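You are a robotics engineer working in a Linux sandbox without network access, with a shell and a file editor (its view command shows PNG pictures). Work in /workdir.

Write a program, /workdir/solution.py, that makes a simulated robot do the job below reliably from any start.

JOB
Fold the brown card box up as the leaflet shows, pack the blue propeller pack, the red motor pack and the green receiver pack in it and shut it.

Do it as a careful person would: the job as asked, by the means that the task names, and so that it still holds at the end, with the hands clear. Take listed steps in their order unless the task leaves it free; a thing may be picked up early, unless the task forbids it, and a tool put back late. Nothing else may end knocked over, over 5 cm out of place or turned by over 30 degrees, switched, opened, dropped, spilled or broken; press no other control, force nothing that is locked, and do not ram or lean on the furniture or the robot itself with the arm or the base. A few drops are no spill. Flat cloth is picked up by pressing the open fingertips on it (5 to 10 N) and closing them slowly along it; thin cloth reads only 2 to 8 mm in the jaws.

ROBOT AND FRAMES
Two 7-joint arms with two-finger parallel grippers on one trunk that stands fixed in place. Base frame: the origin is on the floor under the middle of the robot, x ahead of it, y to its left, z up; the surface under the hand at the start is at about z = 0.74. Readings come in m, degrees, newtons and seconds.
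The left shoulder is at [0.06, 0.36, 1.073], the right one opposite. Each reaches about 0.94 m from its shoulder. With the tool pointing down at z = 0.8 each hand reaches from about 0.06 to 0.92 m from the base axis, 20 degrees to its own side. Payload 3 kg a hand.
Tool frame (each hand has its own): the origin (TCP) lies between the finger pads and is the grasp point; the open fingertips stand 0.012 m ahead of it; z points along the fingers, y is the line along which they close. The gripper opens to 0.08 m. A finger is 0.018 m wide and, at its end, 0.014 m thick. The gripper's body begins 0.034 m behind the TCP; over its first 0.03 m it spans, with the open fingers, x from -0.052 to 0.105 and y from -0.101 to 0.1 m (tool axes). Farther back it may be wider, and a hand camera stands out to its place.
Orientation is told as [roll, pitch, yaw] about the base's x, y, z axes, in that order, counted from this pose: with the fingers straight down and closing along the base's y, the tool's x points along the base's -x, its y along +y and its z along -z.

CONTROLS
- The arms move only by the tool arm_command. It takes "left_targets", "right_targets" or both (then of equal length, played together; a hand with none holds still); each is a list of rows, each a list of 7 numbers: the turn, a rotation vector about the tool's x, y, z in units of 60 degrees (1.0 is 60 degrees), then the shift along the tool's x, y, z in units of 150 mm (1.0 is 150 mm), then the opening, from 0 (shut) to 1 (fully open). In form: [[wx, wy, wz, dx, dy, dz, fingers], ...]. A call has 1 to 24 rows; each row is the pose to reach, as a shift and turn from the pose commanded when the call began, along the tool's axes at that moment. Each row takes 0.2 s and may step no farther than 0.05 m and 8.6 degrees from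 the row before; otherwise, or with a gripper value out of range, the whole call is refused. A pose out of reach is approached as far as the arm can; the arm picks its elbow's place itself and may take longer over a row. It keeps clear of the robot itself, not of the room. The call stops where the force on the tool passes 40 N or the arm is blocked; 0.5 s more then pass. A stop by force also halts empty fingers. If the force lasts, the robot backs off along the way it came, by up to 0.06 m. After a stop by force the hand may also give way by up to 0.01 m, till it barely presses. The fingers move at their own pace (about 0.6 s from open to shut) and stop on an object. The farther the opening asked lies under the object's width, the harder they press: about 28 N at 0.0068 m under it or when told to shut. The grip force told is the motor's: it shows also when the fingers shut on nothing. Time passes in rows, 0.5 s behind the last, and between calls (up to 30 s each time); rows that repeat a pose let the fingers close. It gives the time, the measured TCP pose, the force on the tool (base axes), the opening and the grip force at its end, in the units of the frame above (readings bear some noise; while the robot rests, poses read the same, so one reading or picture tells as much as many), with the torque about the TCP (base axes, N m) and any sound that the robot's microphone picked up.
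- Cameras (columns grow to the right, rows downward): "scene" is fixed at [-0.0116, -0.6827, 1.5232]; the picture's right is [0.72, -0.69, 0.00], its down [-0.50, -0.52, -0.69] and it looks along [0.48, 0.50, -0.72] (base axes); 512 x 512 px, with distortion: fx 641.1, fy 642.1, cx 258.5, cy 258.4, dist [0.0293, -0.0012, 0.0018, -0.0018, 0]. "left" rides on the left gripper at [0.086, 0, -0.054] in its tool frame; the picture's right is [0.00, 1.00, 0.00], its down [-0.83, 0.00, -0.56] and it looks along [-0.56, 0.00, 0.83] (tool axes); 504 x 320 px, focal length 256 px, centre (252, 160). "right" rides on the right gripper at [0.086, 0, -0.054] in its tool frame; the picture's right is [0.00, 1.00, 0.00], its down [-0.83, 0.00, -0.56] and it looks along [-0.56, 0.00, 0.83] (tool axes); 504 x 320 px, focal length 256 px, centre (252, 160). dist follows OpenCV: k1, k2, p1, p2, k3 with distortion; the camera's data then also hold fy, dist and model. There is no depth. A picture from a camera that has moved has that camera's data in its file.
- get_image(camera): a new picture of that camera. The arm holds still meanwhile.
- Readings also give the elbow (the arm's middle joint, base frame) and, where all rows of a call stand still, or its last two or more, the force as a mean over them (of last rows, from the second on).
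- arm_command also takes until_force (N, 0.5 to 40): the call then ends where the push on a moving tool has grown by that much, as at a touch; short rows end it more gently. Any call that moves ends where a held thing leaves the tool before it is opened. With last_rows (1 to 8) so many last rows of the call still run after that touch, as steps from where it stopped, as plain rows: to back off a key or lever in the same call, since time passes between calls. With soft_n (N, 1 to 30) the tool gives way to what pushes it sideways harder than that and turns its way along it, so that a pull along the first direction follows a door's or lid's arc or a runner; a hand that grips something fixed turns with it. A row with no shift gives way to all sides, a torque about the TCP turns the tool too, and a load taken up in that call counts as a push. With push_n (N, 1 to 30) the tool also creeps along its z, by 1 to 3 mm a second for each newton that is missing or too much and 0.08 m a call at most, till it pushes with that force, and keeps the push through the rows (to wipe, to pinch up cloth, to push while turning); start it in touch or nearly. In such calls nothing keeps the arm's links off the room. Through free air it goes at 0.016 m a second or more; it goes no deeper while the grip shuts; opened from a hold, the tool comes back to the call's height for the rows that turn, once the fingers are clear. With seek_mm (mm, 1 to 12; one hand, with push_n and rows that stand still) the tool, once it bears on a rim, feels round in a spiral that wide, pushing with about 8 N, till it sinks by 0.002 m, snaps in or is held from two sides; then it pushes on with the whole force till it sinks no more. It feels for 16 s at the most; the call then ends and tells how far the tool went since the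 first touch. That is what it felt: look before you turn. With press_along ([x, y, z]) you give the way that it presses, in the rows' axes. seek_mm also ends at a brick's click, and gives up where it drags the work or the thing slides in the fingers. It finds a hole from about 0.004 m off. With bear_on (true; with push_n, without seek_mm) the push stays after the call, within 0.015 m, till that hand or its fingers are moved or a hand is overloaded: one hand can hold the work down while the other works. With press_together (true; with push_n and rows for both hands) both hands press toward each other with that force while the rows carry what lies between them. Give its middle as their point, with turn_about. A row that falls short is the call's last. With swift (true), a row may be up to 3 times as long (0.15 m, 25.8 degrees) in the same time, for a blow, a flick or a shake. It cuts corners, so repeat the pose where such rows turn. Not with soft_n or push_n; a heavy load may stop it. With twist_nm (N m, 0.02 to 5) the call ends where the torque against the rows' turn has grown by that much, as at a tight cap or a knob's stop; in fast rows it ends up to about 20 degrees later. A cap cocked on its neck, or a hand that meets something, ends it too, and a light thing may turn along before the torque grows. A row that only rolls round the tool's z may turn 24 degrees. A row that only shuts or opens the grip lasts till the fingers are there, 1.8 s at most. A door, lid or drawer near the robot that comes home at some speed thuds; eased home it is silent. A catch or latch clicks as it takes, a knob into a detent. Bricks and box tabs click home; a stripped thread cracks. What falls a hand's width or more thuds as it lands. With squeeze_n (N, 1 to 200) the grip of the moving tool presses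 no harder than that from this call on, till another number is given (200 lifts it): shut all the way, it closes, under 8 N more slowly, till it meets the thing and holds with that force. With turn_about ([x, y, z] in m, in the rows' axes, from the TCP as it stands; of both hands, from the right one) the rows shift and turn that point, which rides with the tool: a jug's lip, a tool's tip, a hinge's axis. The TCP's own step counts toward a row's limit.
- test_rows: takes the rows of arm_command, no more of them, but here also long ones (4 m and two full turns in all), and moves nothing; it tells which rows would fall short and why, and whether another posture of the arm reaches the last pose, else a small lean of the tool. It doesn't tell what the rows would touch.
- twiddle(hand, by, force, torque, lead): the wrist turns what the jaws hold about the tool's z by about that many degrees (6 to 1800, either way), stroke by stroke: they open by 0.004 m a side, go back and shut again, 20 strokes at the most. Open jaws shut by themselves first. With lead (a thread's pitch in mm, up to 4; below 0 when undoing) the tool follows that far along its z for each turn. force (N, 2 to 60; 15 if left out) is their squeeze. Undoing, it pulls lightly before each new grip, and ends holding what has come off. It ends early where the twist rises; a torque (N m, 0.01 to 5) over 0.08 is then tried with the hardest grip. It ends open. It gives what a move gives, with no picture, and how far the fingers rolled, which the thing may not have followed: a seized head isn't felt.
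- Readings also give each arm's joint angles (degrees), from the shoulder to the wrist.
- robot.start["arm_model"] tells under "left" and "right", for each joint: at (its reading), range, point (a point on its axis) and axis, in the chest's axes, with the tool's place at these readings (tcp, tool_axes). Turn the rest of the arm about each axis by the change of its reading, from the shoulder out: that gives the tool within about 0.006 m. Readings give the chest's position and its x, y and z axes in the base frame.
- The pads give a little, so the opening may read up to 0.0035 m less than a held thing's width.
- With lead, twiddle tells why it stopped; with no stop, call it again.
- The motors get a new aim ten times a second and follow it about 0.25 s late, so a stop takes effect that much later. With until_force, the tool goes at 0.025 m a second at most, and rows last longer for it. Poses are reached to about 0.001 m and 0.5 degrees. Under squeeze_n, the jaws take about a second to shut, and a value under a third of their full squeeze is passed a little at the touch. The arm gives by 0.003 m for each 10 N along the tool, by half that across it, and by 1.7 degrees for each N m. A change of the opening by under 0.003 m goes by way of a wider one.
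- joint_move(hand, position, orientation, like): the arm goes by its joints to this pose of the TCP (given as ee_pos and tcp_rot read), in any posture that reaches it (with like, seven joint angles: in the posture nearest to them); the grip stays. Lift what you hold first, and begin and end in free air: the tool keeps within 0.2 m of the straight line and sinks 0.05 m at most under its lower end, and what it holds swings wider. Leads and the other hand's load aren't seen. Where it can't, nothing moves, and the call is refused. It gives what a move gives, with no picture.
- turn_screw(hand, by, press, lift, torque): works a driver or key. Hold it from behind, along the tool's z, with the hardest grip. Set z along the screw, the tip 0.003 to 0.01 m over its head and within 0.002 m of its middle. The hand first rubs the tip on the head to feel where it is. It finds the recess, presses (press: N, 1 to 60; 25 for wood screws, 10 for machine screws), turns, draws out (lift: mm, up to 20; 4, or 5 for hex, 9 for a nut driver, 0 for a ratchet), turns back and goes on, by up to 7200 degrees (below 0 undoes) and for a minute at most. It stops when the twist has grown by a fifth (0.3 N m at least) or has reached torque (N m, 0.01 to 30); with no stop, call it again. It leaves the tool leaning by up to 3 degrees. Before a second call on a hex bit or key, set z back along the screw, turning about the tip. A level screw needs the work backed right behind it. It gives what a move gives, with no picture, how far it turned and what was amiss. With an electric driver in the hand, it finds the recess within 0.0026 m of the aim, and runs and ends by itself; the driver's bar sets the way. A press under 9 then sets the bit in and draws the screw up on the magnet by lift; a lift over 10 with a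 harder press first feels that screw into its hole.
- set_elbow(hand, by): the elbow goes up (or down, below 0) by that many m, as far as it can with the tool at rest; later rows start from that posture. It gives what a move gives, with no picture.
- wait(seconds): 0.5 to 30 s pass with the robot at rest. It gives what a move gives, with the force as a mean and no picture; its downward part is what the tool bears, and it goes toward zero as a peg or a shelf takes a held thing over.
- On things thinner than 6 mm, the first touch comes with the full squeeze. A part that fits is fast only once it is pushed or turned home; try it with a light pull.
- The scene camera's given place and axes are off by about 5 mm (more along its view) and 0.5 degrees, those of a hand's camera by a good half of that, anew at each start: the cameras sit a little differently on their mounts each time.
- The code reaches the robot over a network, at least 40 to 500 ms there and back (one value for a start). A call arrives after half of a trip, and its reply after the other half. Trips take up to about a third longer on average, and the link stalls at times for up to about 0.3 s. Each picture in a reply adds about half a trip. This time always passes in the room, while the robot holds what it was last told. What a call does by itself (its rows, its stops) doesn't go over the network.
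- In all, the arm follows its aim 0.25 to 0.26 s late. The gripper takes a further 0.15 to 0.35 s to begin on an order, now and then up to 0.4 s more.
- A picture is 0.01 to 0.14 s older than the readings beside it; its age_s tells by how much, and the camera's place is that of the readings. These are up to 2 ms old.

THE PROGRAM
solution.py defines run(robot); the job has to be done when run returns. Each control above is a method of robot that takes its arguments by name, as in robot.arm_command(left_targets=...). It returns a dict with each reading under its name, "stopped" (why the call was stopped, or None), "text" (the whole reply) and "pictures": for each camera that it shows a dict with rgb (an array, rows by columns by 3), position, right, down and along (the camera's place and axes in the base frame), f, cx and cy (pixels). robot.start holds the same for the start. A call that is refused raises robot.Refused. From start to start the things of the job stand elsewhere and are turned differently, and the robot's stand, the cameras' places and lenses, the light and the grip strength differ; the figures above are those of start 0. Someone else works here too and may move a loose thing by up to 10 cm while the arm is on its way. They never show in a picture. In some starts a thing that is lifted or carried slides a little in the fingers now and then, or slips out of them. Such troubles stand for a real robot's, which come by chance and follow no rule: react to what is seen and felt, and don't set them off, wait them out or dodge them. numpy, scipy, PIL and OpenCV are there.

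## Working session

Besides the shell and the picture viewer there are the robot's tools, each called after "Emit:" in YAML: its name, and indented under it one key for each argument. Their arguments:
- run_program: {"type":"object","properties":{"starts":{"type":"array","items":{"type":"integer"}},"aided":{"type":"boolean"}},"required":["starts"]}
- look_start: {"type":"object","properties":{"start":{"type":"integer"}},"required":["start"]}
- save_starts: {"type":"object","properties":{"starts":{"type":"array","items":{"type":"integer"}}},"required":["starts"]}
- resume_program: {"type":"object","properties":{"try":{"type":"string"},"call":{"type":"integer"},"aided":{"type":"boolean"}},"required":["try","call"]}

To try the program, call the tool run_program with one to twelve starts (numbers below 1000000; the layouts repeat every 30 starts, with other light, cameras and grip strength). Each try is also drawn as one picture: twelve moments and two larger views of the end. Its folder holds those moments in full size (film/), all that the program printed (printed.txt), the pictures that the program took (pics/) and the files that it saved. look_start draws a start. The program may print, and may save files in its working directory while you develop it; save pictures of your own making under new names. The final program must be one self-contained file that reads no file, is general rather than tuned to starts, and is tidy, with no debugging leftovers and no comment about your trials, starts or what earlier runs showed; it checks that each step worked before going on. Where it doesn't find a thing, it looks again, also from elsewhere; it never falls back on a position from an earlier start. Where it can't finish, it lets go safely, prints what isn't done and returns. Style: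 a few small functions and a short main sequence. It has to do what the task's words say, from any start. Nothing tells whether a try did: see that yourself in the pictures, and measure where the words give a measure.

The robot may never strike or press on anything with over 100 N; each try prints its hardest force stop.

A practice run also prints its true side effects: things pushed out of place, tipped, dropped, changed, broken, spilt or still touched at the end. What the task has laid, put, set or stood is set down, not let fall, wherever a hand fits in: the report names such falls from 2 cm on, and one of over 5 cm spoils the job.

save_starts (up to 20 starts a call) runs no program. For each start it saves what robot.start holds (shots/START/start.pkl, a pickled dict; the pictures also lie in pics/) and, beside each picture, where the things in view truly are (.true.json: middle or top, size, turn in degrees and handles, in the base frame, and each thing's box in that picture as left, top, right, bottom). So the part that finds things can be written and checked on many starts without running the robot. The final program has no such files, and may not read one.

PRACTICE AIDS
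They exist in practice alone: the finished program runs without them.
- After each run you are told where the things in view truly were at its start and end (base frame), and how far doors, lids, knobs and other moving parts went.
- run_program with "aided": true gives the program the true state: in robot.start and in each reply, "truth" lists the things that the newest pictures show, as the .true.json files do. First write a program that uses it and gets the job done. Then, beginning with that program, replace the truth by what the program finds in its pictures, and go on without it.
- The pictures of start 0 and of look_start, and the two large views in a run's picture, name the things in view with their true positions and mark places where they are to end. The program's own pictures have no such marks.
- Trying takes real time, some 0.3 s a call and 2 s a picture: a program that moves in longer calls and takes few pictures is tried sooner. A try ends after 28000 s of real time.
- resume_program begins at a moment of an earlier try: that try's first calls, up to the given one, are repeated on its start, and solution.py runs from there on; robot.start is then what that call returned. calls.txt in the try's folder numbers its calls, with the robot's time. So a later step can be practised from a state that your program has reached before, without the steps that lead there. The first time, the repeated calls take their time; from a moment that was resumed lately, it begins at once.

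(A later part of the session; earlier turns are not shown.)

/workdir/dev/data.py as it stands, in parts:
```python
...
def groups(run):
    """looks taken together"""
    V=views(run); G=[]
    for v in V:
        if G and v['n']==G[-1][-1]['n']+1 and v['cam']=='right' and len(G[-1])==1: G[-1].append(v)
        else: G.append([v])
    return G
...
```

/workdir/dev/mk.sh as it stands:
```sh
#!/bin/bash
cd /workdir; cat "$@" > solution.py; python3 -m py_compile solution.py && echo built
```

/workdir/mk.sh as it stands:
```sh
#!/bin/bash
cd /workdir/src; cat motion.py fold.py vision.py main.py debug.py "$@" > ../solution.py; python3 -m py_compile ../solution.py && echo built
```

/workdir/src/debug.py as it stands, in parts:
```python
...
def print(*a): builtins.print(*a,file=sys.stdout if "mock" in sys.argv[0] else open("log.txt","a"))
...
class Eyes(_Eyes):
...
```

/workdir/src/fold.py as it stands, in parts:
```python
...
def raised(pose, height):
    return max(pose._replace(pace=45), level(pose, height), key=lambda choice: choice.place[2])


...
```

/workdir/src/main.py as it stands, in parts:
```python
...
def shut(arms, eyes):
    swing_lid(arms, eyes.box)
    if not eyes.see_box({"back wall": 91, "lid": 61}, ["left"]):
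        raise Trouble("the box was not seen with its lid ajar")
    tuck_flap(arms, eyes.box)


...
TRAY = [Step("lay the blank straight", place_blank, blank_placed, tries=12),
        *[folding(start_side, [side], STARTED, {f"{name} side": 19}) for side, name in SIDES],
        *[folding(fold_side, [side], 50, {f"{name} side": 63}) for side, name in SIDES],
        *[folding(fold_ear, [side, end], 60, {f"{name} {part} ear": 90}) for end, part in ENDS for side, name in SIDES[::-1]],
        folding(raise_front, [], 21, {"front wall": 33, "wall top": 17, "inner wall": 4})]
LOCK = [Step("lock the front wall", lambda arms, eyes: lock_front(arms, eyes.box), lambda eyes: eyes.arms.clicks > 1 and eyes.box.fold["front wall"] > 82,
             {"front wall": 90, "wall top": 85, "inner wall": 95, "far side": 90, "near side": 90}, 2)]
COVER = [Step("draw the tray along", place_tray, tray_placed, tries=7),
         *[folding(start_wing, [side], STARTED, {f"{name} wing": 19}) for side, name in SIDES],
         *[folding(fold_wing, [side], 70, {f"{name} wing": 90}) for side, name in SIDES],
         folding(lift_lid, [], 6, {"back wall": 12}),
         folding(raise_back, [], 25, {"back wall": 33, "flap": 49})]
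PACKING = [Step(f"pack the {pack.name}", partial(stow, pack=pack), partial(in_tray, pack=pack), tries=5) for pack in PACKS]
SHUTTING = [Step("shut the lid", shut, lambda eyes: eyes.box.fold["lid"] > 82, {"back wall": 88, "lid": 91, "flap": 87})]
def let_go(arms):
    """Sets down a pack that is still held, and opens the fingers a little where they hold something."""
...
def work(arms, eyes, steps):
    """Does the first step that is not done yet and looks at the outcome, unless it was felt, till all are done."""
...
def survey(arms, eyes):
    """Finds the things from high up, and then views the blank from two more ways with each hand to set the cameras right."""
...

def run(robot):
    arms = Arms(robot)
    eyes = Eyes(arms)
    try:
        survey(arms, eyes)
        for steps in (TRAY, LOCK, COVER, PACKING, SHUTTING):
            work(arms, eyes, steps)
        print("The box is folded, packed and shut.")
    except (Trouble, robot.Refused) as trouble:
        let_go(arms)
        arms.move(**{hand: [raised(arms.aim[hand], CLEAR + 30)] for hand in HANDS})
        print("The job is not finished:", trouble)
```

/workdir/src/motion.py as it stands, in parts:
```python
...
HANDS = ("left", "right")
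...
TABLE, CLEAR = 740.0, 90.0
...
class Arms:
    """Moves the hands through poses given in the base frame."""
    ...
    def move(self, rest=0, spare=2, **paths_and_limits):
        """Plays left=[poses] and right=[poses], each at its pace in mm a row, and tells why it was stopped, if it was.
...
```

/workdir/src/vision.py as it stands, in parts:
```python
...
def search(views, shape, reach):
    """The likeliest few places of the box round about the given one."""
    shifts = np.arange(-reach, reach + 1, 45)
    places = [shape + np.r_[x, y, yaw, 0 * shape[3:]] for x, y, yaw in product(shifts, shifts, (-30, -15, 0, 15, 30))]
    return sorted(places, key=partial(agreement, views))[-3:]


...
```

```bash
cd /workdir && python3 - <<'E'
p='src/main.py'
s=open(p).read()
old=s[s.index('def run(robot):'):]
s=s.replace(old,'''def run(robot):
    arms = Arms(robot)
    eyes = Eyes(arms)
    to_do = {"fold up the tray": TRAY, "lock the front wall": LOCK, "crease the lid": COVER, "pack the packs": PACKING, "shut the box": SHUTTING}
    try:
        survey(arms, eyes)
        for name in list(to_do):
            work(arms, eyes, to_do[name])
            del to_do[name]
        print("The box is folded, packed and shut.")
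    except (Trouble, robot.Refused) as trouble:
        let_go(arms)
        arms.move(**{hand: [raised(arms.aim[hand], CLEAR + 30)] for hand in HANDS})
        print(f"Stopped: {trouble}. Not done: {', '.join(to_do)}.")
''')
open(p,'w').write(s)
E
./mk.sh; cat src/debug.py | cut -c1-220; python3 - <<'E'
import glob,re
for f in sorted(glob.glob('/workdir/runs/1[01]*_start*/log.txt')):
    last=None
    for l in open(f):
        if l.startswith('SEE'): last=None; continue
        m=re.search(r' b\[\s*(-?\d+)\s+(-?\d+)\s+(-?\d+)\]',l)
        if m:
            v=[int(x) for x in m.groups()]
            if last and abs(v[0]-last[0])+abs(v[1]-last[1])>22 and not re.search('square_blank|shove|slide',l): print(f[14:28],l[:60].strip(),last,v)
            last=v
E
```

```text
built

# ================= practice layer
import sys,builtins
def print(*a): builtins.print(*a,file=sys.stdout if "mock" in sys.argv[0] else open("log.txt","a"))
np.set_printoptions(precision=1,suppress=True,linewidth=220)
class Spy:
    def __init__(s,robot):
        s.r=robot; s.Refused=robot.Refused; s.start=robot.start; s.truth={}; s.lately=set(); s.fresh=set(); s.n=0; s.eyes=None; s.last=robot.start; s.quiet=False; s.take(robot.start)
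    def take(s,rep):
        if 'left_ee_pos' in rep: s.last=rep
        t=rep.get('truth')
        if t:
            if isinstance(t,dict): t=t.get('things',t)
            s.fresh={rename(x['name'].replace('brown card box ','')) for x in t}; s.lately|=s.fresh
            for x in t: s.truth[rename(x['name'].replace('brown card box ',''))]=x
        return rep
    def __getattr__(s,name):
        f=getattr(s.r,name)
        def call(**kw):
            rep=s.take(f(**kw)); s.n+=1
            if not s.quiet: s.show(name,kw,rep)
            return rep
        return call
    def ang(s): return ' '.join(ab(k)+'=%.0f'%v['now'] for k,v in s.truth.items() if 'now' in v and abs(v['now'])>0.9 and k in s.fresh and 'switch' not in k and not ('ear' in k.split()[-1] and 87<v['now']<93)) if s.truth
    def show(s,name,kw,rep):
        fr=sys._getframe(2)
        while fr.f_code.co_name in('move','go','look','both','each','play','views','<lambda>','<dictcomp>','<listcomp>'): fr=fr.f_back
        B=s.eyes.box if s.eyes else Frame(0,0,0); r=s.last; o=f"[{s.n}] {fr.f_code.co_name}:{fr.f_lineno}"
        open('joints.txt','a').write(repr((s.n,r['left_joint angles'],r['right_joint angles'],'meet the other' in rep['text'],'leant' in rep['text']))+'\n')
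        if name=='get_image':
            import json
            open('views.jsonl','a').write(json.dumps(dict(n=s.n,cam=kw['camera'],truth=rep.get('truth'),tag=getattr(s,'tag',None),hands={k:r[k] for k in r if k.endswith(('ee_pos','tcp_rot','gripper_width'))}))+'\n'); ret
        for h in HANDS:
            R=turn('xyz',r[h+'_tcp_rot'])@DOWN; p=1000*vec(*r[h+'_ee_pos'])+12*R[:,2]; f=B.axes.T@vec(*r.get(h+'_mean force',r[h+'_ft_force']))
            if h+'_targets' in kw or kw.get('hand')==h: o+=f" {h[0].upper()}{B.local(p)} g{1000*r[h+'_gripper_width']:.1f}/{r[h+'_gripper_force']:.0f} F{np.round(f).astype(int)}"
            elif np.linalg.norm(f)>2.5: o+=f" {h[0]}F{np.round(f).astype(int)}"
        if 'brown card box' in s.truth:
            t=s.truth['brown card box']; o+=f" b{np.round(B.local(1000*vec(*t['centre']))-(0,0,1.5)).astype(int)}{(t['yaw']-B.yaw)%360-180:.0f}"+(f" t{t['tilt']}" if t['tilt'] else '')
        extra=[l for l in rep['text'].split('\n') if not l.startswith(('left_','right_','chest','clock','stops so far','left joints','right joints'))]
        print(o,s.ang(),[e[:160] for e in extra if e] or '')
    def true_pose(s):
        T={k:s.truth[k] for k in s.lately}
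        M={'brown card box':(0,0),'far side':(71.5,0),'near side':(-71.5,0),'front wall':(0,86.5),'back wall':(0,-86.5)}
        if abs(T.get('back wall',{'now':9})['now'])<3: M['lid']=(0,-137.5)
        if abs(T.get('front wall',{'now':9})['now'])<3: M['wall top']=(0,137.5)
        k=[n for n in M if n in T]
        if len(k)<3: return np.full(3,np.nan)
        A=np.array([complex(*M[n]) for n in k]); B=1000*np.array([complex(*T[n].get('pivot',T[n]['centre'])[:2]) for n in k])
        a=np.angle(np.sum((B-B.mean())*np.conj(A-A.mean()))); c=B.mean()-A.mean()*np.exp(1j*a)
        return np.array([c.real,c.imag,np.degrees(a)])
def rename(k): return k.replace('left','far').replace('right','near').replace('lid wing','wing').replace('lid flap','flap')
def ab(k): return ''.join(w[0] for w in k.replace('front wall','F W').split())
_refine,_Eyes,_run=refine,Eyes,run
FITS=[]
def refine(*a):
    r=_refine(*a); FITS.append(round(r[2],2)); return r
class Eyes(_Eyes):
    def __init__(s,arms): super().__init__(arms); s.spy=arms.robot; s.spy.eyes=s; s.spy.tag=('cal',{})
    def note(s,what,ok,expect={}):
        P=s.spy; T={k:P.truth[k] for k in P.lately}
        o=[f"{ab(k)}{a:.0f}"+(f"/{T[k]['now']:.0f}" if k in T else '') for k,a in s.box.fold.items() if k in expect or k in T and abs(T[k]['now']-a)>6]
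        o+=[f"{p.name[0].upper()}{np.round(s.box.local(f.origin)[:2]).astype(int)}"+(f"!{e}" if p.name in T and np.abs(e:=f.origin[:2]-1000*vec(*T[p.name]['centre'][:2])).max()>3 else '')+('T' if f.size!=p.size else '') 
        print(f'SEE[{P.n}]',what,ok,*FITS,s.shape[:3],'err',s.shape[:3]-P.true_pose(),*o); FITS.clear(); P.lately=set()
        open('state.txt','a').write(repr((P.n,s.shape.round(2).tolist(),s.mounts.round(3).tolist(),s.leaflet and s.leaflet.origin[:2].tolist(),{p.name:(*f.origin[:2].tolist(),float(f.yaw),f.size) for p,f in s.packs.items
        return ok
    def views(s,*a): s.spy.lately=set(); return super().views(*a)
    def find_things(s,v): return s.note('find',super().find_things(v))
    def see_box(s,e,*a): s.spy.tag=('box',e); return s.note('box',super().see_box(e,*a),e)
    def see_pack(s,p): s.spy.tag=('pack',p.name); return s.note(p.name.split()[0],super().see_pack(p))
def run(robot): _run(Spy(robot))
def resumed(robot,state):
    arms=Arms(Spy(robot)); eyes=Eyes(arms); _,shape,mounts,leaf,packs=state
    eyes.believe(np.array(shape)); eyes.mounts=np.array(mounts); eyes.leaflet=Frame(*leaf,0); eyes.packs={p:Frame(*packs[p.name]) for p in PACKS}
    return arms,eyes
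100_start23/lo [147] travel:182 L[ 15.7 102.7 167.8] g79.9/0 F[ 0 -1  0] R[ [1, 1, 0] [3, 42, 0]
100_start9/log [164] travel:182 L[  6.  101.4 169.9] g80.3/0 F[1 0 1] R[  1 [1, 15, -1] [-2, 39, 0]
102_start1/log [289] crease:292 lF[-4  3 27] R[  39.8 -255.7   35.3] g50.2/ [2, -1, 1] [29, 13, 4]
102_start23/lo [153] travel:194 L[ 14.2 100.4 170.4] g80.0/0 F[0 0 0] R[  2 [7, 6, 0] [6, 32, 0]
102_start4/log [266] raise_back:444 R[ 30.2 -62.5 227.3] g5.6/0 F[ 0  0 -1] [1, -1, 0] [0, 93, 6]
102_start4/log [267] raise_back:444 L[ 0.3 76.7 50.4] g79.9/0 F[ 0 -1  1] R [0, 93, 6] [1, 10, 0]
102_start8/log [150] travel:194 L[ 13.3 102.7 164.4] g79.5/0 F[0 0 0] R[  2 [4, 15, 0] [4, -11, 0]
102_start9/log [319] raise_back:444 lF[0 0 3] R[ 31.4 -63.8 228.3] g5.6/0 F [1, -3, 16] [-13, 97, 7]
103_start1/log [190] travel:200 L[ 22.4 100.7 170. ] g80.0/0 F[-1  0  0] R[ [0, -1, 0] [-2, -63, 1]
103_start2/log [161] travel:200 L[ 21.  102.5 167. ] g80.1/0 F[-1  0  0] R[ [1, 4, -1] [2, 39, -1]
103_start8/log [346] swing_lid:463 L[-0.4 77.7 52.4] g79.8/0 F[0 0 0] R[  0 [1, 7, 0] [2, 50, 0]
103_start8/log [348] swing_lid:467 R[ -0.1  33.3 137.1] g63.9/0 F[1 1 0] b[ [1, 50, 0] [1, 88, 0]
103_start8/log [352] tuck_flap:483 R[  0.4 -94.6  42.4] g63.9/0 F[ 0 -1  0] [-1, 1, 0] [2, 114, 0]
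104_start18/lo [173] travel:210 L[ 21.1 101.8 170.2] g79.7/0 F[0 0 0] R[  2 [0, 11, -1] [0, 40, -1]
109_start35/lo [160] travel:215 L[ 20.7 100.4 169.4] g79.4/0 F[0 0 0] R[  2 [4, 4, 0] [4, 31, 0]
110_start35/lo [148] travel:215 L[ 20.3 101.3 170.1] g79.8/0 F[0 0 0] R[  2 [1, 6, 0] [1, 31, 0]
111_start5/log [149] travel:215 L[ 18.4 100.8 169.2] g79.8/0 F[0 1 0] R[  2 [2, 6, 0] [1, 31, 0]
```

Emit:
run_program:
  starts: [92,66,111,87,61,67,105,76,70,72,73,89]
  aided: true

```text
start 92: the program ran to its end; ended at 732 s after 316 calls; force stops 1, the hardest at 40 N; side effects: none; picture: runs/113_start92/film.png
truly, at the start (base frame, m): brown card box middle [0.43, 0.003, 0.741], turned 156.0 degrees; blue propeller pack middle [0.381, 0.242, 0.749], turned 68.0 degrees; brown card box inside top [0.429, 0.001, 0.743], turned 156.0 degrees; red motor pack middle [0.475, 0.25, 0.75], turned -87.0 degrees; green receiver pack middle [0.629, 0.213, 0.748], turned -129.0 degrees; brown card box left side middle [0.519, -0.036, 0.741], turned to -0.0 degrees (shut 90.0, open 0.0); brown card box left back ear middle [0.474, -0.138, 0.741], turned to 0.0 degrees (shut 90.0, open 0.0); box leaflet middle [0.699, -0.07, 0.873], turned -90.0 degrees; brown card box back wall middle [0.385, -0.1, 0.741], turned to -0.0 degrees (shut 90.0, open 0.0); brown card box left front ear middle [0.564, 0.067, 0.741], turned to -0.0 degrees (shut 90.0, open 0.0); brown card box left lid wing middle [0.42, -0.236, 0.741], turned to 0.0 degrees (shut 90.0, open 0.0); brown card box front wall middle [0.475, 0.106, 0.741], turned to -0.0 degrees (shut 90.0, open 0.0); brown card box right side middle [0.341, 0.042, 0.741], turned to -0.0 degrees (shut 90.0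, open 0.0); brown card box right back ear middle [0.296, -0.061, 0.741], turned to 0.0 degrees (shut 90.0, open 0.0); brown card box lid middle [0.342, -0.198, 0.741], turned to -0.0 degrees (shut 90.0, open 0.0); brown card box wall top middle [0.486, 0.132, 0.741], turned to -0.0 degrees (shut 90.0, open 0.0)
truly, at the end (base frame, m): brown card box middle [0.414, -0.019, 0.741], turned 176.0 degrees; brown card box wall top middle [0.419, 0.064, 0.792], turned to 93.3 degrees (shut 90.0, open 0.0); brown card box lid flap middle [0.419, 0.056, 0.774], turned to 87.8 degrees (shut 90.0, open 0.0); brown card box front wall middle [0.419, 0.067, 0.767], turned to 89.5 degrees (shut 90.0, open 0.0); brown card box inner wall middle [0.419, 0.06, 0.767], turned to 85.8 degrees (shut 90.0, open 0.0); brown card box lid middle [0.413, -0.026, 0.794], turned to 91.7 degrees (shut 90.0, open 0.0); brown card box left lid wing middle [0.481, -0.027, 0.774], turned to 89.4 degrees (shut 90.0, open 0.0); brown card box left side middle [0.485, -0.024, 0.767], turned to 89.6 degrees (shut 90.0, open 0.0); brown card box back wall middle [0.408, -0.107, 0.767], turned to 87.5 degrees (shut 90.0, open 0.0); brown card box right lid wing middle [0.346, -0.019, 0.774], turned to 88.0 degrees (shut 90.0, open 0.0); brown card box right side middle [0.343, -0.015, 0.767], turned to 90.0 degrees (shut 90.0, open 0.0); box leaflet middle [0.699, -0.07, 0.873], turned -90.0 degrees; bearing carton middle [0.733, 0.138, 1.243], turned -87.0 degrees; skid carton middle [0.733, 0.047, 1.255], turned -92.0 degrees
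truly, parts that move: brown card box left side turns from 90 (shut) to 0 (open) degrees: -0 at the start, -0 to 126.8 on the way, 89.6 at the end; brown card box left back ear turns from 90 (shut) to 0 (open) degrees: 0 at the start, 0 to 166.6 on the way, 89.4 at the end; brown card box back wall turns from 90 (shut) to 0 (open) degrees: -0 at the start, -0.6 to 90.5 on the way, 87.5 at the end; brown card box left front ear turns from 90 (shut) to 0 (open) degrees: -0 at the start, -0 to 166.4 on the way, 89.6 at the end; brown card box left lid wing turns from 90 (shut) to 0 (open) degrees: 0 at the start, 0 to 172 on the way, 89.4 at the end; brown card box front wall turns from 90 (shut) to 0 (open) degrees: -0 at the start, -0.5 to 90.5 on the way, 89.5 at the end; brown card box right side turns from 90 (shut) to 0 (open) degrees: -0 at the start, -0.6 to 127.5 on the way, 90 at the end; brown card box right back ear turns from 90 (shut) to 0 (open) degrees: 0 at the start, 0 to 167.1 on the way, 89.5 at the end

start 66: the program ran to its end; ended at 831 s after 348 calls; force stops 1, the hardest at 40 N; side effects: none; picture: runs/113_start66/film.png
truly, at the start (base frame, m): brown card box middle [0.482, -0.015, 0.741], turned 162.0 degrees; blue propeller pack middle [0.401, 0.175, 0.749], turned -174.0 degrees; brown card box inside top [0.481, -0.017, 0.743], turned 162.0 degrees; red motor pack middle [0.513, 0.232, 0.75], turned 68.0 degrees; green receiver pack middle [0.673, 0.172, 0.748], turned -143.0 degrees; brown card box back wall middle [0.447, -0.122, 0.741], turned to -0.0 degrees (shut 90.0, open 0.0); brown card box left side middle [0.574, -0.045, 0.741], turned to -0.0 degrees (shut 90.0, open 0.0); brown card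 box left back ear middle [0.54, -0.151, 0.741], turned to 0.0 degrees (shut 90.0, open 0.0); brown card box right side middle [0.39, 0.015, 0.741], turned to -0.0 degrees (shut 90.0, open 0.0); brown card box right back ear middle [0.355, -0.092, 0.741], turned to 0.0 degrees (shut 90.0, open 0.0); brown card box front wall middle [0.517, 0.092, 0.741], turned to -0.0 degrees (shut 90.0, open 0.0); brown card box lid middle [0.415, -0.224, 0.741], turned to 0.0 degrees (shut 90.0, open 0.0); box leaflet middle [0.749, -0.12, 0.873], turned -90.0 degrees; brown card box left front ear middle [0.609, 0.062, 0.741], turned to -0.0 degrees (shut 90.0, open 0.0); brown card box left lid wing middle [0.496, -0.254, 0.741], turned to 0.0 degrees (shut 90.0, open 0.0); brown card box wall top middle [0.525, 0.119, 0.741], turned to -0.0 degrees (shut 90.0, open 0.0)
truly, at the end (base frame, m): brown card box middle [0.469, -0.004, 0.741], turned 175.0 degrees; brown card box wall top middle [0.477, 0.079, 0.793], turned to 88.7 degrees (shut 90.0, open 0.0); brown card box lid flap middle [0.476, 0.071, 0.772], turned to 87.4 degrees (shut 90.0, open 0.0); brown card box front wall middle [0.477, 0.082, 0.767], turned to 89.4 degrees (shut 90.0, open 0.0); brown card box inner wall middle [0.476, 0.075, 0.767], turned to 90.5 degrees (shut 90.0, open 0.0); brown card box lid middle [0.469, -0.011, 0.793], turned to 92.3 degrees (shut 90.0, open 0.0); brown card box left lid wing middle [0.536, -0.014, 0.773], turned to 89.8 degrees (shut 90.0, open 0.0); brown card box left side middle [0.541, -0.011, 0.767], turned to 89.2 degrees (shut 90.0, open 0.0); brown card box back wall middle [0.462, -0.092, 0.767], turned to 87.5 degrees (shut 90.0, open 0.0); brown card box right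 lid wing middle [0.402, -0.002, 0.773], turned to 88.0 degrees (shut 90.0, open 0.0); brown card box right side middle [0.398, 0.002, 0.767], turned to 89.8 degrees (shut 90.0, open 0.0); box leaflet middle [0.749, -0.12, 0.873], turned -90.0 degrees
truly, parts that move: brown card box back wall turns from 90 (shut) to 0 (open) degrees: -0 at the start, -1.2 to 90.5 on the way, 87.5 at the end; brown card box left side turns from 90 (shut) to 0 (open) degrees: -0 at the start, -0 to 128.3 on the way, 89.2 at the end; brown card box left back ear turns from 90 (shut) to 0 (open) degrees: 0 at the start, 0 to 166.9 on the way, 89.5 at the end; brown card box right side turns from 90 (shut) to 0 (open) degrees: -0 at the start, -0.2 to 125.3 on the way, 89.8 at the end; brown card box right back ear turns from 90 (shut) to 0 (open) degrees: 0 at the start, 0 to 166.7 on the way, 89.5 at the end; brown card box front wall turns from 90 (shut) to 0 (open) degrees: -0 at the start, -0.5 to 90.5 on the way, 89.4 at the end; brown card box lid turns from 90 (shut) to 0 (open) degrees: 0 at the start, -1.2 to 92.3 on the way, 92.3 at the end; brown card box left front ear turns from 90 (shut) to 0 (open) degrees: -0 at the start, -0 to 166.3 on the way, 89.6 at the end

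start 111: the program ran to its end; ended at 768 s after 332 calls; force stops 1, the hardest at 40 N; side effects: none; picture: runs/113_start111/film.png
truly, at the start (base frame, m): brown card box middle [0.545, -0.087, 0.741], turned -173.0 degrees; blue propeller pack middle [0.489, 0.167, 0.749], turned 72.0 degrees; brown card box inside top [0.545, -0.089, 0.743], turned -173.0 degrees; red motor pack middle [0.595, 0.175, 0.75], turned -23.0 degrees; green receiver pack middle [0.718, 0.115, 0.748], turned -127.0 degrees; brown card box back wall middle [0.558, -0.199, 0.741], turned to -0.0 degrees (shut 90.0, open 0.0); brown card box right back ear middle [0.461, -0.21, 0.741], turned to 0.0 degrees (shut 90.0, open 0.0); brown card box right side middle [0.448, -0.099, 0.741], turned to -0.0 degrees (shut 90.0, open 0.0); brown card box left back ear middle [0.654, -0.187, 0.741], turned to 0.0 degrees (shut 90.0, open 0.0); brown card box left side middle [0.641, -0.076, 0.741], turned to -0.0 degrees (shut 90.0, open 0.0); brown card box lid middle [0.57, -0.305, 0.741], turned to 0.0 degrees (shut 90.0, open 0.0); brown card box right lid wing middle [0.485, -0.318, 0.741], turned to 0.0 degrees (shut 90.0, open 0.0); brown card box front wall middle [0.531, 0.024, 0.741], turned to -0.0 degrees (shut 90.0, open 0.0); brown card box right front ear middle [0.435, 0.013, 0.741], turned to -0.0 degrees (shut 90.0, open 0.0); box leaflet middle [0.799, -0.17, 0.873], turned -90.0 degrees; brown card box wall top middle [0.528, 0.053, 0.741], turned to -0.0 degrees (shut 90.0, open 0.0)
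truly, at the end (base frame, m): brown card box middle [0.52, -0.048, 0.741], turned 176.0 degrees; brown card box wall top middle [0.525, 0.035, 0.793], turned to 89.3 degrees (shut 90.0, open 0.0); brown card box lid flap middle [0.525, 0.027, 0.771], turned to 87.2 degrees (shut 90.0, open 0.0); brown card box front wall middle [0.526, 0.039, 0.767], turned to 89.4 degrees (shut 90.0, open 0.0); brown card box inner wall middle [0.525, 0.032, 0.767], turned to 89.9 degrees (shut 90.0, open 0.0); brown card box lid middle [0.519, -0.055, 0.792], turned to 92.5 degrees (shut 90.0, open 0.0); brown card box left lid wing middle [0.587, -0.056, 0.773], turned to 88.7 degrees (shut 90.0, open 0.0); brown card box left side middle [0.591, -0.053, 0.767], turned to 89.3 degrees (shut 90.0, open 0.0); brown card box back wall middle [0.514, -0.135, 0.767], turned to 87.5 degrees (shut 90.0, open 0.0); brown card box right lid wing middle [0.452, -0.047, 0.773], turned to 87.8 degrees (shut 90.0, open 0.0); brown card box right side middle [0.448, -0.043, 0.767], turned to 89.3 degrees (shut 90.0, open 0.0); box leaflet middle [0.799, -0.17, 0.873], turned -90.0 degrees; bearing carton middle [0.833, 0.038, 1.243], turned -87.0 degrees; label carton middle [0.833, -0.225, 1.249], turned -94.0 degrees; lens carton middle [0.833, -0.141, 1.247], turned -89.0 degrees; skid carton middle [0.833, -0.053, 1.255], turned -92.0 degrees
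truly, parts that move: brown card box back wall turns from 90 (shut) to 0 (open) degrees: -0 at the start, -0.5 to 90.5 on the way, 87.5 at the end; brown card box right back ear turns from 90 (shut) to 0 (open) degrees: 0 at the start, 0 to 166.6 on the way, 89.5 at the end; brown card box right side turns from 90 (shut) to 0 (open) degrees: -0 at the start, -0 to 127.7 on the way, 89.3 at the end; brown card box left back ear turns from 90 (shut) to 0 (open) degrees: 0 at the start, 0 to 166.5 on the way, 89.5 at the end; brown card box left side turns from 90 (shut) to 0 (open) degrees: -0 at the start, -0 to 126.3 on the way, 89.3 at the end; brown card box lid turns from 90 (shut) to 0 (open) degrees: 0 at the start, -1.5 to 92.5 on the way, 92.5 at the end; brown card box right lid wing turns from 90 (shut) to 0 (open) degrees: 0 at the start, 0 to 168.9 on the way, 87.8 at the end; brown card box front wall turns from 90 (shut) to 0 (open) degrees: -0 at the start, -0.4 to 90.5 on the way, 89.4 at the end

start 87: the program ran to its end; ended at 813 s after 378 calls; force stops 1, the hardest at 40 N; side effects: none; picture: runs/113_start87/film.png
truly, at the start (base frame, m): brown card box middle [0.471, -0.251, 0.741], turned -178.0 degrees; blue propeller pack middle [0.338, 0.022, 0.749], turned -85.0 degrees; brown card box inside top [0.471, -0.252, 0.743], turned -178.0 degrees; red motor pack middle [0.464, -0.004, 0.75], turned 157.0 degrees; green receiver pack middle [0.601, -0.003, 0.748], turned -120.0 degrees; brown card box back wall middle [0.475, -0.363, 0.741], turned to -0.0 degrees (shut 90.0, open 0.0); brown card box left back ear middle [0.572, -0.359, 0.741], turned to 0.0 degrees (shut 90.0, open 0.0); box leaflet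 middle [0.699, -0.27, 0.873], turned -90.0 degrees; brown card box left side middle [0.569, -0.247, 0.741], turned to -0.0 degrees (shut 90.0, open 0.0); brown card box right back ear middle [0.378, -0.365, 0.741], turned to 0.0 degrees (shut 90.0, open 0.0); brown card box lid middle [0.478, -0.47, 0.741], turned to 0.0 degrees (shut 90.0, open 0.0); brown card box left lid wing middle [0.565, -0.47, 0.741], turned to 0.0 degrees (shut 90.0, open 0.0); brown card box right side middle [0.374, -0.254, 0.741], turned to -0.0 degrees (shut 90.0, open 0.0); brown card box right lid wing middle [0.392, -0.476, 0.741], turned to 0.0 degrees (shut 90.0, open 0.0); brown card box front wall middle [0.468, -0.138, 0.741], turned to -0.0 degrees (shut 90.0, open 0.0); bearing carton middle [0.733, -0.062, 1.243], turned -87.0 degrees
truly, at the end (base frame, m): brown card box middle [0.422, -0.067, 0.741], turned 177.0 degrees; brown card box wall top middle [0.427, 0.017, 0.793], turned to 86.2 degrees (shut 90.0, open 0.0); brown card box lid flap middle [0.426, 0.008, 0.773], turned to 87.7 degrees (shut 90.0, open 0.0); brown card box inner wall middle [0.426, 0.013, 0.768], turned to 93.0 degrees (shut 90.0, open 0.0); brown card box front wall middle [0.427, 0.02, 0.767], turned to 89.4 degrees (shut 90.0, open 0.0); brown card box lid middle [0.422, -0.074, 0.793], turned to 91.9 degrees (shut 90.0, open 0.0); brown card box left lid wing middle [0.489, -0.074, 0.774], turned to 88.7 degrees (shut 90.0, open 0.0); brown card box back wall middle [0.417, -0.154, 0.767], turned to 87.5 degrees (shut 90.0, open 0.0); brown card box left side middle [0.494, -0.071, 0.767], turned to 89.2 degrees (shut 90.0, open 0.0); brown card box right lid wing middle [0.354, -0.067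, 0.774], turned to 88.6 degrees (shut 90.0, open 0.0); brown card box right side middle [0.35, -0.063, 0.767], turned to 89.3 degrees (shut 90.0, open 0.0); box leaflet middle [0.699, -0.27, 0.873], turned -90.0 degrees; light switch middle [0.786, 0.11, 1.15], turned to 9.0 degrees (shut -9.0, open 9.0); lens carton middle [0.733, -0.241, 1.247], turned -89.0 degrees; label carton middle [0.733, -0.325, 1.249], turned -94.0 degrees; bearing carton middle [0.733, -0.062, 1.243], turned -87.0 degrees
truly, parts that move: brown card box back wall turns from 90 (shut) to 0 (open) degrees: -0 at the start, -0.7 to 90.5 on the way, 87.5 at the end; brown card box left back ear turns from 90 (shut) to 0 (open) degrees: 0 at the start, 0 to 166 on the way, 89.5 at the end; brown card box left side turns from 90 (shut) to 0 (open) degrees: -0 at the start, -0 to 128.2 on the way, 89.2 at the end; brown card box right back ear turns from 90 (shut) to 0 (open) degrees: 0 at the start, 0 to 166.8 on the way, 89.4 at the end; brown card box lid turns from 90 (shut) to 0 (open) degrees: 0 at the start, -1.3 to 91.9 on the way, 91.9 at the end; brown card box left lid wing turns from 90 (shut) to 0 (open) degrees: 0 at the start, 0 to 172 on the way, 88.7 at the end; brown card box right side turns from 90 (shut) to 0 (open) degrees: -0 at the start, -0 to 126.8 on the way, 89.3 at the end; brown card box right lid wing turns from 90 (shut) to 0 (open) degrees: 0 at the start, 0 to 172 on the way, 88.6 at the end

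start 61: the program ran to its end; ended at 961 s after 384 calls; force stops 0; side effects: none; picture: runs/113_start61/film.png
truly, at the start (base frame, m): brown card box middle [0.411, -0.218, 0.741], turned 171.0 degrees; blue propeller pack middle [0.533, 0.011, 0.749], turned -88.0 degrees; brown card box inside top [0.41, -0.22, 0.743], turned 171.0 degrees; red motor pack middle [0.621, 0.11, 0.75], turned 74.0 degrees; green receiver pack middle [0.472, 0.065, 0.748], turned -75.0 degrees; brown card box left side middle [0.506, -0.234, 0.741], turned to -0.0 degrees (shut 90.0, open 0.0); box leaflet middle [0.699, -0.22, 0.873], turned -90.0 degrees; brown card box left front ear middle [0.524, -0.123, 0.741], turned to -0.0 degrees (shut 90.0, open 0.0); brown card box front wall middle [0.429, -0.107, 0.741], turned to -0.0 degrees (shut 90.0, open 0.0); brown card box left back ear middle [0.488, -0.344, 0.741], turned to 0.0 degrees (shut 90.0, open 0.0); brown card box back wall middle [0.392, -0.329, 0.741], turned to -0.0 degrees (shut 90.0, open 0.0); brown card box wall top middle [0.433, -0.079, 0.741], turned to -0.0 degrees (shut 90.0, open 0.0); brown card box right side middle [0.315, -0.202, 0.741], turned to -0.0 degrees (shut 90.0, open 0.0); brown card box inner wall middle [0.438, -0.051, 0.741], turned to 0.0 degrees (shut 90.0, open 0.0); brown card box right front ear middle [0.333, -0.091, 0.741], turned to -0.0 degrees (shut 90.0, open 0.0); brown card box right back ear middle [0.297, -0.313, 0.741], turned to 0.0 degrees (shut 90.0, open 0.0)
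truly, at the end (base frame, m): brown card box middle [0.424, -0.072, 0.741], turned 177.0 degrees; brown card box wall top middle [0.428, 0.011, 0.793], turned to 86.9 degrees (shut 90.0, open 0.0); brown card box lid flap middle [0.427, 0.003, 0.773], turned to 87.7 degrees (shut 90.0, open 0.0); brown card box inner wall middle [0.427, 0.007, 0.768], turned to 92.3 degrees (shut 90.0, open 0.0); brown card box front wall middle [0.428, 0.014, 0.767], turned to 89.4 degrees (shut 90.0, open 0.0); brown card box lid middle [0.423, -0.08, 0.793], turned to 91.9 degrees (shut 90.0, open 0.0); brown card box left lid wing middle [0.491, -0.079, 0.774], turned to 89.8 degrees (shut 90.0, open 0.0); brown card box back wall middle [0.42, -0.16, 0.767], turned to 87.5 degrees (shut 90.0, open 0.0); brown card box left side middle [0.496, -0.076, 0.767], turned to 89.2 degrees (shut 90.0, open 0.0); brown card box right lid wing middle [0.357, -0.073, 0.774], turned to 90.7 degrees (shut 90.0, open 0.0); brown card box right side middle [0.352, -0.069, 0.767], turned to 89.7 degrees (shut 90.0, open 0.0); box leaflet middle [0.699, -0.22, 0.873], turned -90.0 degrees
truly, parts that move: brown card box left side turns from 90 (shut) to 0 (open) degrees: -0 at the start, -0 to 126.3 on the way, 89.2 at the end; brown card box left front ear turns from 90 (shut) to 0 (open) degrees: -0 at the start, -0 to 165.8 on the way, 89.6 at the end; brown card box front wall turns from 90 (shut) to 0 (open) degrees: -0 at the start, -0.4 to 90.5 on the way, 89.4 at the end; brown card box left back ear turns from 90 (shut) to 0 (open) degrees: 0 at the start, 0 to 167.3 on the way, 89.5 at the end; brown card box back wall turns from 90 (shut) to 0 (open) degrees: -0 at the start, -0.9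 to 90.5 on the way, 87.5 at the end; brown card box wall top turns from 90 (shut) to 0 (open) degrees: -0 at the start, -0.2 to 94.6 on the way, 86.9 at the end; brown card box right side turns from 90 (shut) to 0 (open) degrees: -0 at the start, -0.1 to 126.5 on the way, 89.7 at the end; brown card box inner wall turns from 90 (shut) to 0 (open) degrees: 0 at the start, 0 to 109.8 on the way, 92.3 at the end

start 67: the program ran to its end; ended at 898 s after 378 calls; force stops 3, the hardest at 46 N; side effects: none; picture: runs/113_start67/film.png
truly, at the start (base frame, m): brown card box middle [0.358, -0.147, 0.741], turned -169.0 degrees; blue propeller pack middle [0.345, 0.102, 0.749], turned 32.0 degrees; brown card box inside top [0.358, -0.149, 0.743], turned -169.0 degrees; red motor pack middle [0.434, 0.057, 0.75], turned -14.0 degrees; green receiver pack middle [0.55, 0.115, 0.748], turned -161.0 degrees; box leaflet middle [0.642, -0.232, 0.873], turned -90.0 degrees; brown card box left back ear middle [0.475, -0.238, 0.741], turned to 0.0 degrees (shut 90.0, open 0.0); brown card box left lid wing middle [0.487, -0.348, 0.741], turned to 0.0 degrees (shut 90.0, open 0.0); brown card box back wall middle [0.38, -0.257, 0.741], turned to -0.0 degrees (shut 90.0, open 0.0); brown card box left side middle [0.453, -0.128, 0.741], turned to -0.0 degrees (shut 90.0, open 0.0); brown card box lid middle [0.401, -0.362, 0.741], turned to 0.0 degrees (shut 90.0, open 0.0); brown card box left front ear middle [0.431, -0.018, 0.741], turned to -0.0 degrees (shut 90.0, open 0.0); brown card box right back ear middle [0.285, -0.276, 0.741], turned to 0.0 degrees (shut 90.0, open 0.0); brown card box inner wall middle [0.325, 0.019, 0.741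], turned to 0.0 degrees (shut 90.0, open 0.0); brown card box right lid wing middle [0.316, -0.382, 0.741], turned to 0.0 degrees (shut 90.0, open 0.0); brown card box lid flap middle [0.421, -0.462, 0.741], turned to 0.0 degrees (shut 90.0, open 0.0)
truly, at the end (base frame, m): brown card box middle [0.364, 0.031, 0.741], turned 177.0 degrees; brown card box wall top middle [0.369, 0.114, 0.792], turned to 92.8 degrees (shut 90.0, open 0.0); brown card box lid flap middle [0.369, 0.106, 0.774], turned to 87.8 degrees (shut 90.0, open 0.0); brown card box front wall middle [0.369, 0.117, 0.767], turned to 89.5 degrees (shut 90.0, open 0.0); brown card box inner wall middle [0.369, 0.11, 0.767], turned to 86.4 degrees (shut 90.0, open 0.0); brown card box lid middle [0.364, 0.023, 0.793], turned to 91.8 degrees (shut 90.0, open 0.0); brown card box left lid wing middle [0.432, 0.023, 0.774], turned to 87.9 degrees (shut 90.0, open 0.0); brown card box back wall middle [0.359, -0.057, 0.767], turned to 87.5 degrees (shut 90.0, open 0.0); brown card box left side middle [0.436, 0.026, 0.767], turned to 89.5 degrees (shut 90.0, open 0.0); brown card box right lid wing middle [0.297, 0.031, 0.774], turned to 89.6 degrees (shut 90.0, open 0.0); brown card box right side middle [0.293, 0.035, 0.767], turned to 89.6 degrees (shut 90.0, open 0.0); box leaflet middle [0.642, -0.232, 0.873], turned -90.0 degrees
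truly, parts that move: brown card box left back ear turns from 90 (shut) to 0 (open) degrees: 0 at the start, 0 to 162.7 on the way, 89.7 at the end; brown card box left lid wing turns from 90 (shut) to 0 (open) degrees: 0 at the start, 0 to 165.8 on the way, 87.9 at the end; brown card box back wall turns from 90 (shut) to 0 (open) degrees: -0 at the start, -0.8 to 90.5 on the way, 87.5 at the end; brown card box left side turns from 90 (shut) to 0 (open) degrees: -0 at the start, -0 to 128.2 on the way, 89.5 at the end; brown card box lid turns from 90 (shut) to 0 (open) degrees: 0 at the start, -1.3 to 91.8 on the way, 91.8 at the end; brown card box left front ear turns from 90 (shut) to 0 (open) degrees: -0 at the start, -0 to 165.5 on the way, 89.6 at the end; brown card box right back ear turns from 90 (shut) to 0 (open) degrees: 0 at the start, 0 to 166.3 on the way, 89.8 at the end; brown card box inner wall turns from 90 (shut) to 0 (open) degrees: 0 at the start, 0 to 110.3 on the way, 86.4 at the end

start 105: the program ran to its end; ended at 876 s after 396 calls; force stops 2, the hardest at 44 N; side effects: none; picture: runs/113_start105/film.png
truly, at the start (base frame, m): brown card box middle [0.385, -0.247, 0.741], turned 173.0 degrees; blue propeller pack middle [0.318, 0.078, 0.749], turned 40.0 degrees; brown card box inside top [0.385, -0.249, 0.743], turned 173.0 degrees; red motor pack middle [0.305, -0.019, 0.75], turned 68.0 degrees; green receiver pack middle [0.414, 0.064, 0.748], turned -136.0 degrees; box leaflet middle [0.649, -0.27, 0.873], turned -90.0 degrees; brown card box left side middle [0.481, -0.258, 0.741], turned to -0.0 degrees (shut 90.0, open 0.0); brown card box left back ear middle [0.469, -0.369, 0.741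], turned to 0.0 degrees (shut 90.0, open 0.0); brown card box back wall middle [0.372, -0.359, 0.741], turned to -0.0 degrees (shut 90.0, open 0.0); brown card box left front ear middle [0.494, -0.147, 0.741], turned to -0.0 degrees (shut 90.0, open 0.0); brown card box front wall middle [0.398, -0.136, 0.741], turned to -0.0 degrees (shut 90.0, open 0.0); brown card box right side middle [0.288, -0.236, 0.741], turned to -0.0 degrees (shut 90.0, open 0.0); brown card box wall top middle [0.401, -0.107, 0.741], turned to -0.0 degrees (shut 90.0, open 0.0); brown card box right back ear middle [0.276, -0.347, 0.741], turned to 0.0 degrees (shut 90.0, open 0.0); brown card box left lid wing middle [0.446, -0.478, 0.741], turned to 0.0 degrees (shut 90.0, open 0.0); brown card box inner wall middle [0.404, -0.079, 0.741], turned to 0.0 degrees (shut 90.0, open 0.0)
truly, at the end (base frame, m): brown card box middle [0.375, 0.032, 0.741], turned 180.0 degrees; brown card box wall top middle [0.375, 0.116, 0.792], turned to 93.2 degrees (shut 90.0, open 0.0); brown card box lid flap middle [0.375, 0.108, 0.773], turned to 87.6 degrees (shut 90.0, open 0.0); brown card box front wall middle [0.375, 0.119, 0.767], turned to 89.5 degrees (shut 90.0, open 0.0); brown card box inner wall middle [0.375, 0.112, 0.767], turned to 86.0 degrees (shut 90.0, open 0.0); brown card box lid middle [0.375, 0.025, 0.793], turned to 91.9 degrees (shut 90.0, open 0.0); brown card box left lid wing middle [0.443, 0.029, 0.774], turned to 88.7 degrees (shut 90.0, open 0.0); brown card box back wall middle [0.375, -0.055, 0.767], turned to 87.5 degrees (shut 90.0, open 0.0); brown card box left side middle [0.447, 0.032, 0.767], turned to 89.6 degrees (shut 90.0, open 0.0); brown card box right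 lid wing middle [0.308, 0.029, 0.774], turned to 88.1 degrees (shut 90.0, open 0.0); brown card box right side middle [0.304, 0.032, 0.767], turned to 89.9 degrees (shut 90.0, open 0.0); box leaflet middle [0.649, -0.27, 0.873], turned -90.0 degrees
truly, parts that move: brown card box left side turns from 90 (shut) to 0 (open) degrees: -0 at the start, -0 to 130.9 on the way, 89.6 at the end; brown card box left back ear turns from 90 (shut) to 0 (open) degrees: 0 at the start, 0 to 166.3 on the way, 89.4 at the end; brown card box back wall turns from 90 (shut) to 0 (open) degrees: -0 at the start, -0.8 to 90.5 on the way, 87.5 at the end; brown card box left front ear turns from 90 (shut) to 0 (open) degrees: -0 at the start, -0 to 165.6 on the way, 89.6 at the end; brown card box front wall turns from 90 (shut) to 0 (open) degrees: -0 at the start, -0.5 to 90.4 on the way, 89.5 at the end; brown card box right side turns from 90 (shut) to 0 (open) degrees: -0 at the start, -0.1 to 128.3 on the way, 89.9 at the end; brown card box wall top turns from 90 (shut) to 0 (open) degrees: -0 at the start, -0.1 to 97.6 on the way, 93.2 at the end; brown card box right back ear turns from 90 (shut) to 0 (open) degrees: 0 at the start, 0 to 166.5 on the way, 89.4 at the end

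start 76: the program ran to its end; ended at 843 s after 385 calls; force stops 0; side effects: none; picture: runs/113_start76/film.png
truly, at the start (base frame, m): brown card box middle [0.412, -0.127, 0.741], turned -180.0 degrees; blue propeller pack middle [0.366, 0.161, 0.749], turned -96.0 degrees; brown card box inside top [0.412, -0.128, 0.743], turned -180.0 degrees; red motor pack middle [0.59, 0.17, 0.75], turned 139.0 degrees; green receiver pack middle [0.495, 0.113, 0.748], turned -55.0 degrees; box leaflet middle [0.65, -0.098, 0.873], turned -90.0 degrees; connector carton middle [0.683, -0.357, 1.24], turned -92.0 degrees; brown card box left side middle [0.509, -0.126, 0.741], turned to -0.0 degrees (shut 90.0, open 0.0); brown card box left back ear middle [0.51, -0.238, 0.741], turned to 0.0 degrees (shut 90.0, open 0.0); brown card box back wall middle [0.413, -0.239, 0.741], turned to -0.0 degrees (shut 90.0, open 0.0); brown card box inner wall middle [0.411, 0.043, 0.741], turned to 0.0 degrees (shut 90.0, open 0.0); brown card box left front ear middle [0.508, -0.013, 0.741], turned to -0.0 degrees (shut 90.0, open 0.0); brown card box front wall middle [0.411, -0.014, 0.741], turned to -0.0 degrees (shut 90.0, open 0.0); brown card box left lid wing middle [0.5, -0.349, 0.741], turned to 0.0 degrees (shut 90.0, open 0.0); brown card box right back ear middle [0.316, -0.239, 0.741], turned to 0.0 degrees (shut 90.0, open 0.0); brown card box lid middle [0.414, -0.346, 0.741], turned to 0.0 degrees (shut 90.0, open 0.0)
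truly, at the end (base frame, m): brown card box middle [0.371, 0.041, 0.741], turned 178.0 degrees; brown card box wall top middle [0.374, 0.124, 0.793], turned to 88.0 degrees (shut 90.0, open 0.0); brown card box lid flap middle [0.374, 0.116, 0.774], turned to 87.8 degrees (shut 90.0, open 0.0); brown card box front wall middle [0.375, 0.128, 0.767], turned to 89.4 degrees (shut 90.0, open 0.0); brown card box inner wall middle [0.374, 0.121, 0.767], turned to 91.2 degrees (shut 90.0, open 0.0); brown card box lid middle [0.371, 0.034, 0.793], turned to 91.8 degrees (shut 90.0, open 0.0); brown card box left lid wing middle [0.439, 0.035, 0.774], turned to 87.8 degrees (shut 90.0, open 0.0); brown card box back wall middle [0.368, -0.047, 0.767], turned to 87.5 degrees (shut 90.0, open 0.0); brown card box left side middle [0.443, 0.038, 0.767], turned to 89.2 degrees (shut 90.0, open 0.0); brown card box right lid wing middle [0.303, 0.04, 0.774], turned to 88.4 degrees (shut 90.0, open 0.0); brown card box right side middle [0.3, 0.044, 0.767], turned to 90.1 degrees (shut 90.0, open 0.0); box leaflet middle [0.65, -0.098, 0.873], turned -90.0 degrees; connector carton middle [0.683, -0.357, 1.24], turned -92.0 degrees
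truly, parts that move: brown card box left side turns from 90 (shut) to 0 (open) degrees: -0 at the start, -0 to 127.9 on the way, 89.2 at the end; brown card box left back ear turns from 90 (shut) to 0 (open) degrees: 0 at the start, 0 to 163.1 on the way, 89.5 at the end; brown card box back wall turns from 90 (shut) to 0 (open) degrees: -0 at the start, -0.4 to 90.5 on the way, 87.5 at the end; brown card box inner wall turns from 90 (shut) to 0 (open) degrees: 0 at the start, 0 to 112 on the way, 91.2 at the end; brown card box left front ear turns from 90 (shut) to 0 (open) degrees: -0 at the start, -0 to 166.1 on the way, 89.6 at the end; brown card box front wall turns from 90 (shut) to 0 (open) degrees: -0 at the start, -0.6 to 90.5 on the way, 89.4 at the end; brown card box left lid wing turns from 90 (shut) to 0 (open) degrees: 0 at the start, 0 to 170.6 on the way, 87.8 at the end; brown card box right back ear turns from 90 (shut) to 0 (open) degrees: 0 at the start, 0 to 167 on the way, 89.5 at the end

start 70: the program ran to its end; ended at 759 s after 359 calls; force stops 2, the hardest at 40 N; side effects: none; picture: runs/113_start70/film.png
truly, at the start (base frame, m): brown card box middle [0.391, -0.208, 0.741], turned -174.0 degrees; blue propeller pack middle [0.362, 0.103, 0.749], turned 23.0 degrees; brown card box inside top [0.392, -0.209, 0.743], turned -174.0 degrees; red motor pack middle [0.542, 0.076, 0.75], turned -159.0 degrees; green receiver pack middle [0.574, 0.143, 0.748], turned 0.0 degrees; box leaflet middle [0.635, -0.201, 0.873], turned -90.0 degrees; brown card box left side middle [0.488, -0.197, 0.741], turned to -0.0 degrees (shut 90.0, open 0.0); brown card box left back ear middle [0.5, -0.308, 0.741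], turned to 0.0 degrees (shut 90.0, open 0.0); brown card box back wall middle [0.404, -0.319, 0.741], turned to -0.0 degrees (shut 90.0, open 0.0); brown card box left front ear middle [0.475, -0.085, 0.741], turned to -0.0 degrees (shut 90.0, open 0.0); brown card box front wall middle [0.379, -0.096, 0.741], turned to -0.0 degrees (shut 90.0, open 0.0); brown card box right side middle [0.295, -0.218, 0.741], turned to -0.0 degrees (shut 90.0, open 0.0); brown card box right back ear middle [0.307, -0.329, 0.741], turned to 0.0 degrees (shut 90.0, open 0.0); brown card box wall top middle [0.376, -0.067, 0.741], turned to -0.0 degrees (shut 90.0, open 0.0); brown card box left lid wing middle [0.502, -0.419, 0.741], turned to 0.0 degrees (shut 90.0, open 0.0); brown card box inner wall middle [0.373, -0.039, 0.741], turned to 0.0 degrees (shut 90.0, open 0.0)
truly, at the end (base frame, m): brown card box middle [0.357, 0.042, 0.741], turned 178.0 degrees; brown card box wall top middle [0.36, 0.126, 0.792], turned to 93.8 degrees (shut 90.0, open 0.0); brown card box lid flap middle [0.359, 0.117, 0.774], turned to 87.9 degrees (shut 90.0, open 0.0); brown card box front wall middle [0.36, 0.129, 0.767], turned to 89.5 degrees (shut 90.0, open 0.0); brown card box inner wall middle [0.359, 0.122, 0.767], turned to 85.4 degrees (shut 90.0, open 0.0); brown card box lid middle [0.356, 0.035, 0.794], turned to 91.6 degrees (shut 90.0, open 0.0); brown card box left lid wing middle [0.424, 0.036, 0.774], turned to 89.0 degrees (shut 90.0, open 0.0); brown card box back wall middle [0.354, -0.046, 0.767], turned to 87.4 degrees (shut 90.0, open 0.0); brown card box left side middle [0.428, 0.04, 0.767], turned to 89.6 degrees (shut 90.0, open 0.0); brown card box right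 lid wing middle [0.289, 0.041, 0.774], turned to 88.3 degrees (shut 90.0, open 0.0); brown card box right side middle [0.285, 0.045, 0.767], turned to 90.0 degrees (shut 90.0, open 0.0); box leaflet middle [0.635, -0.201, 0.873], turned -90.0 degrees
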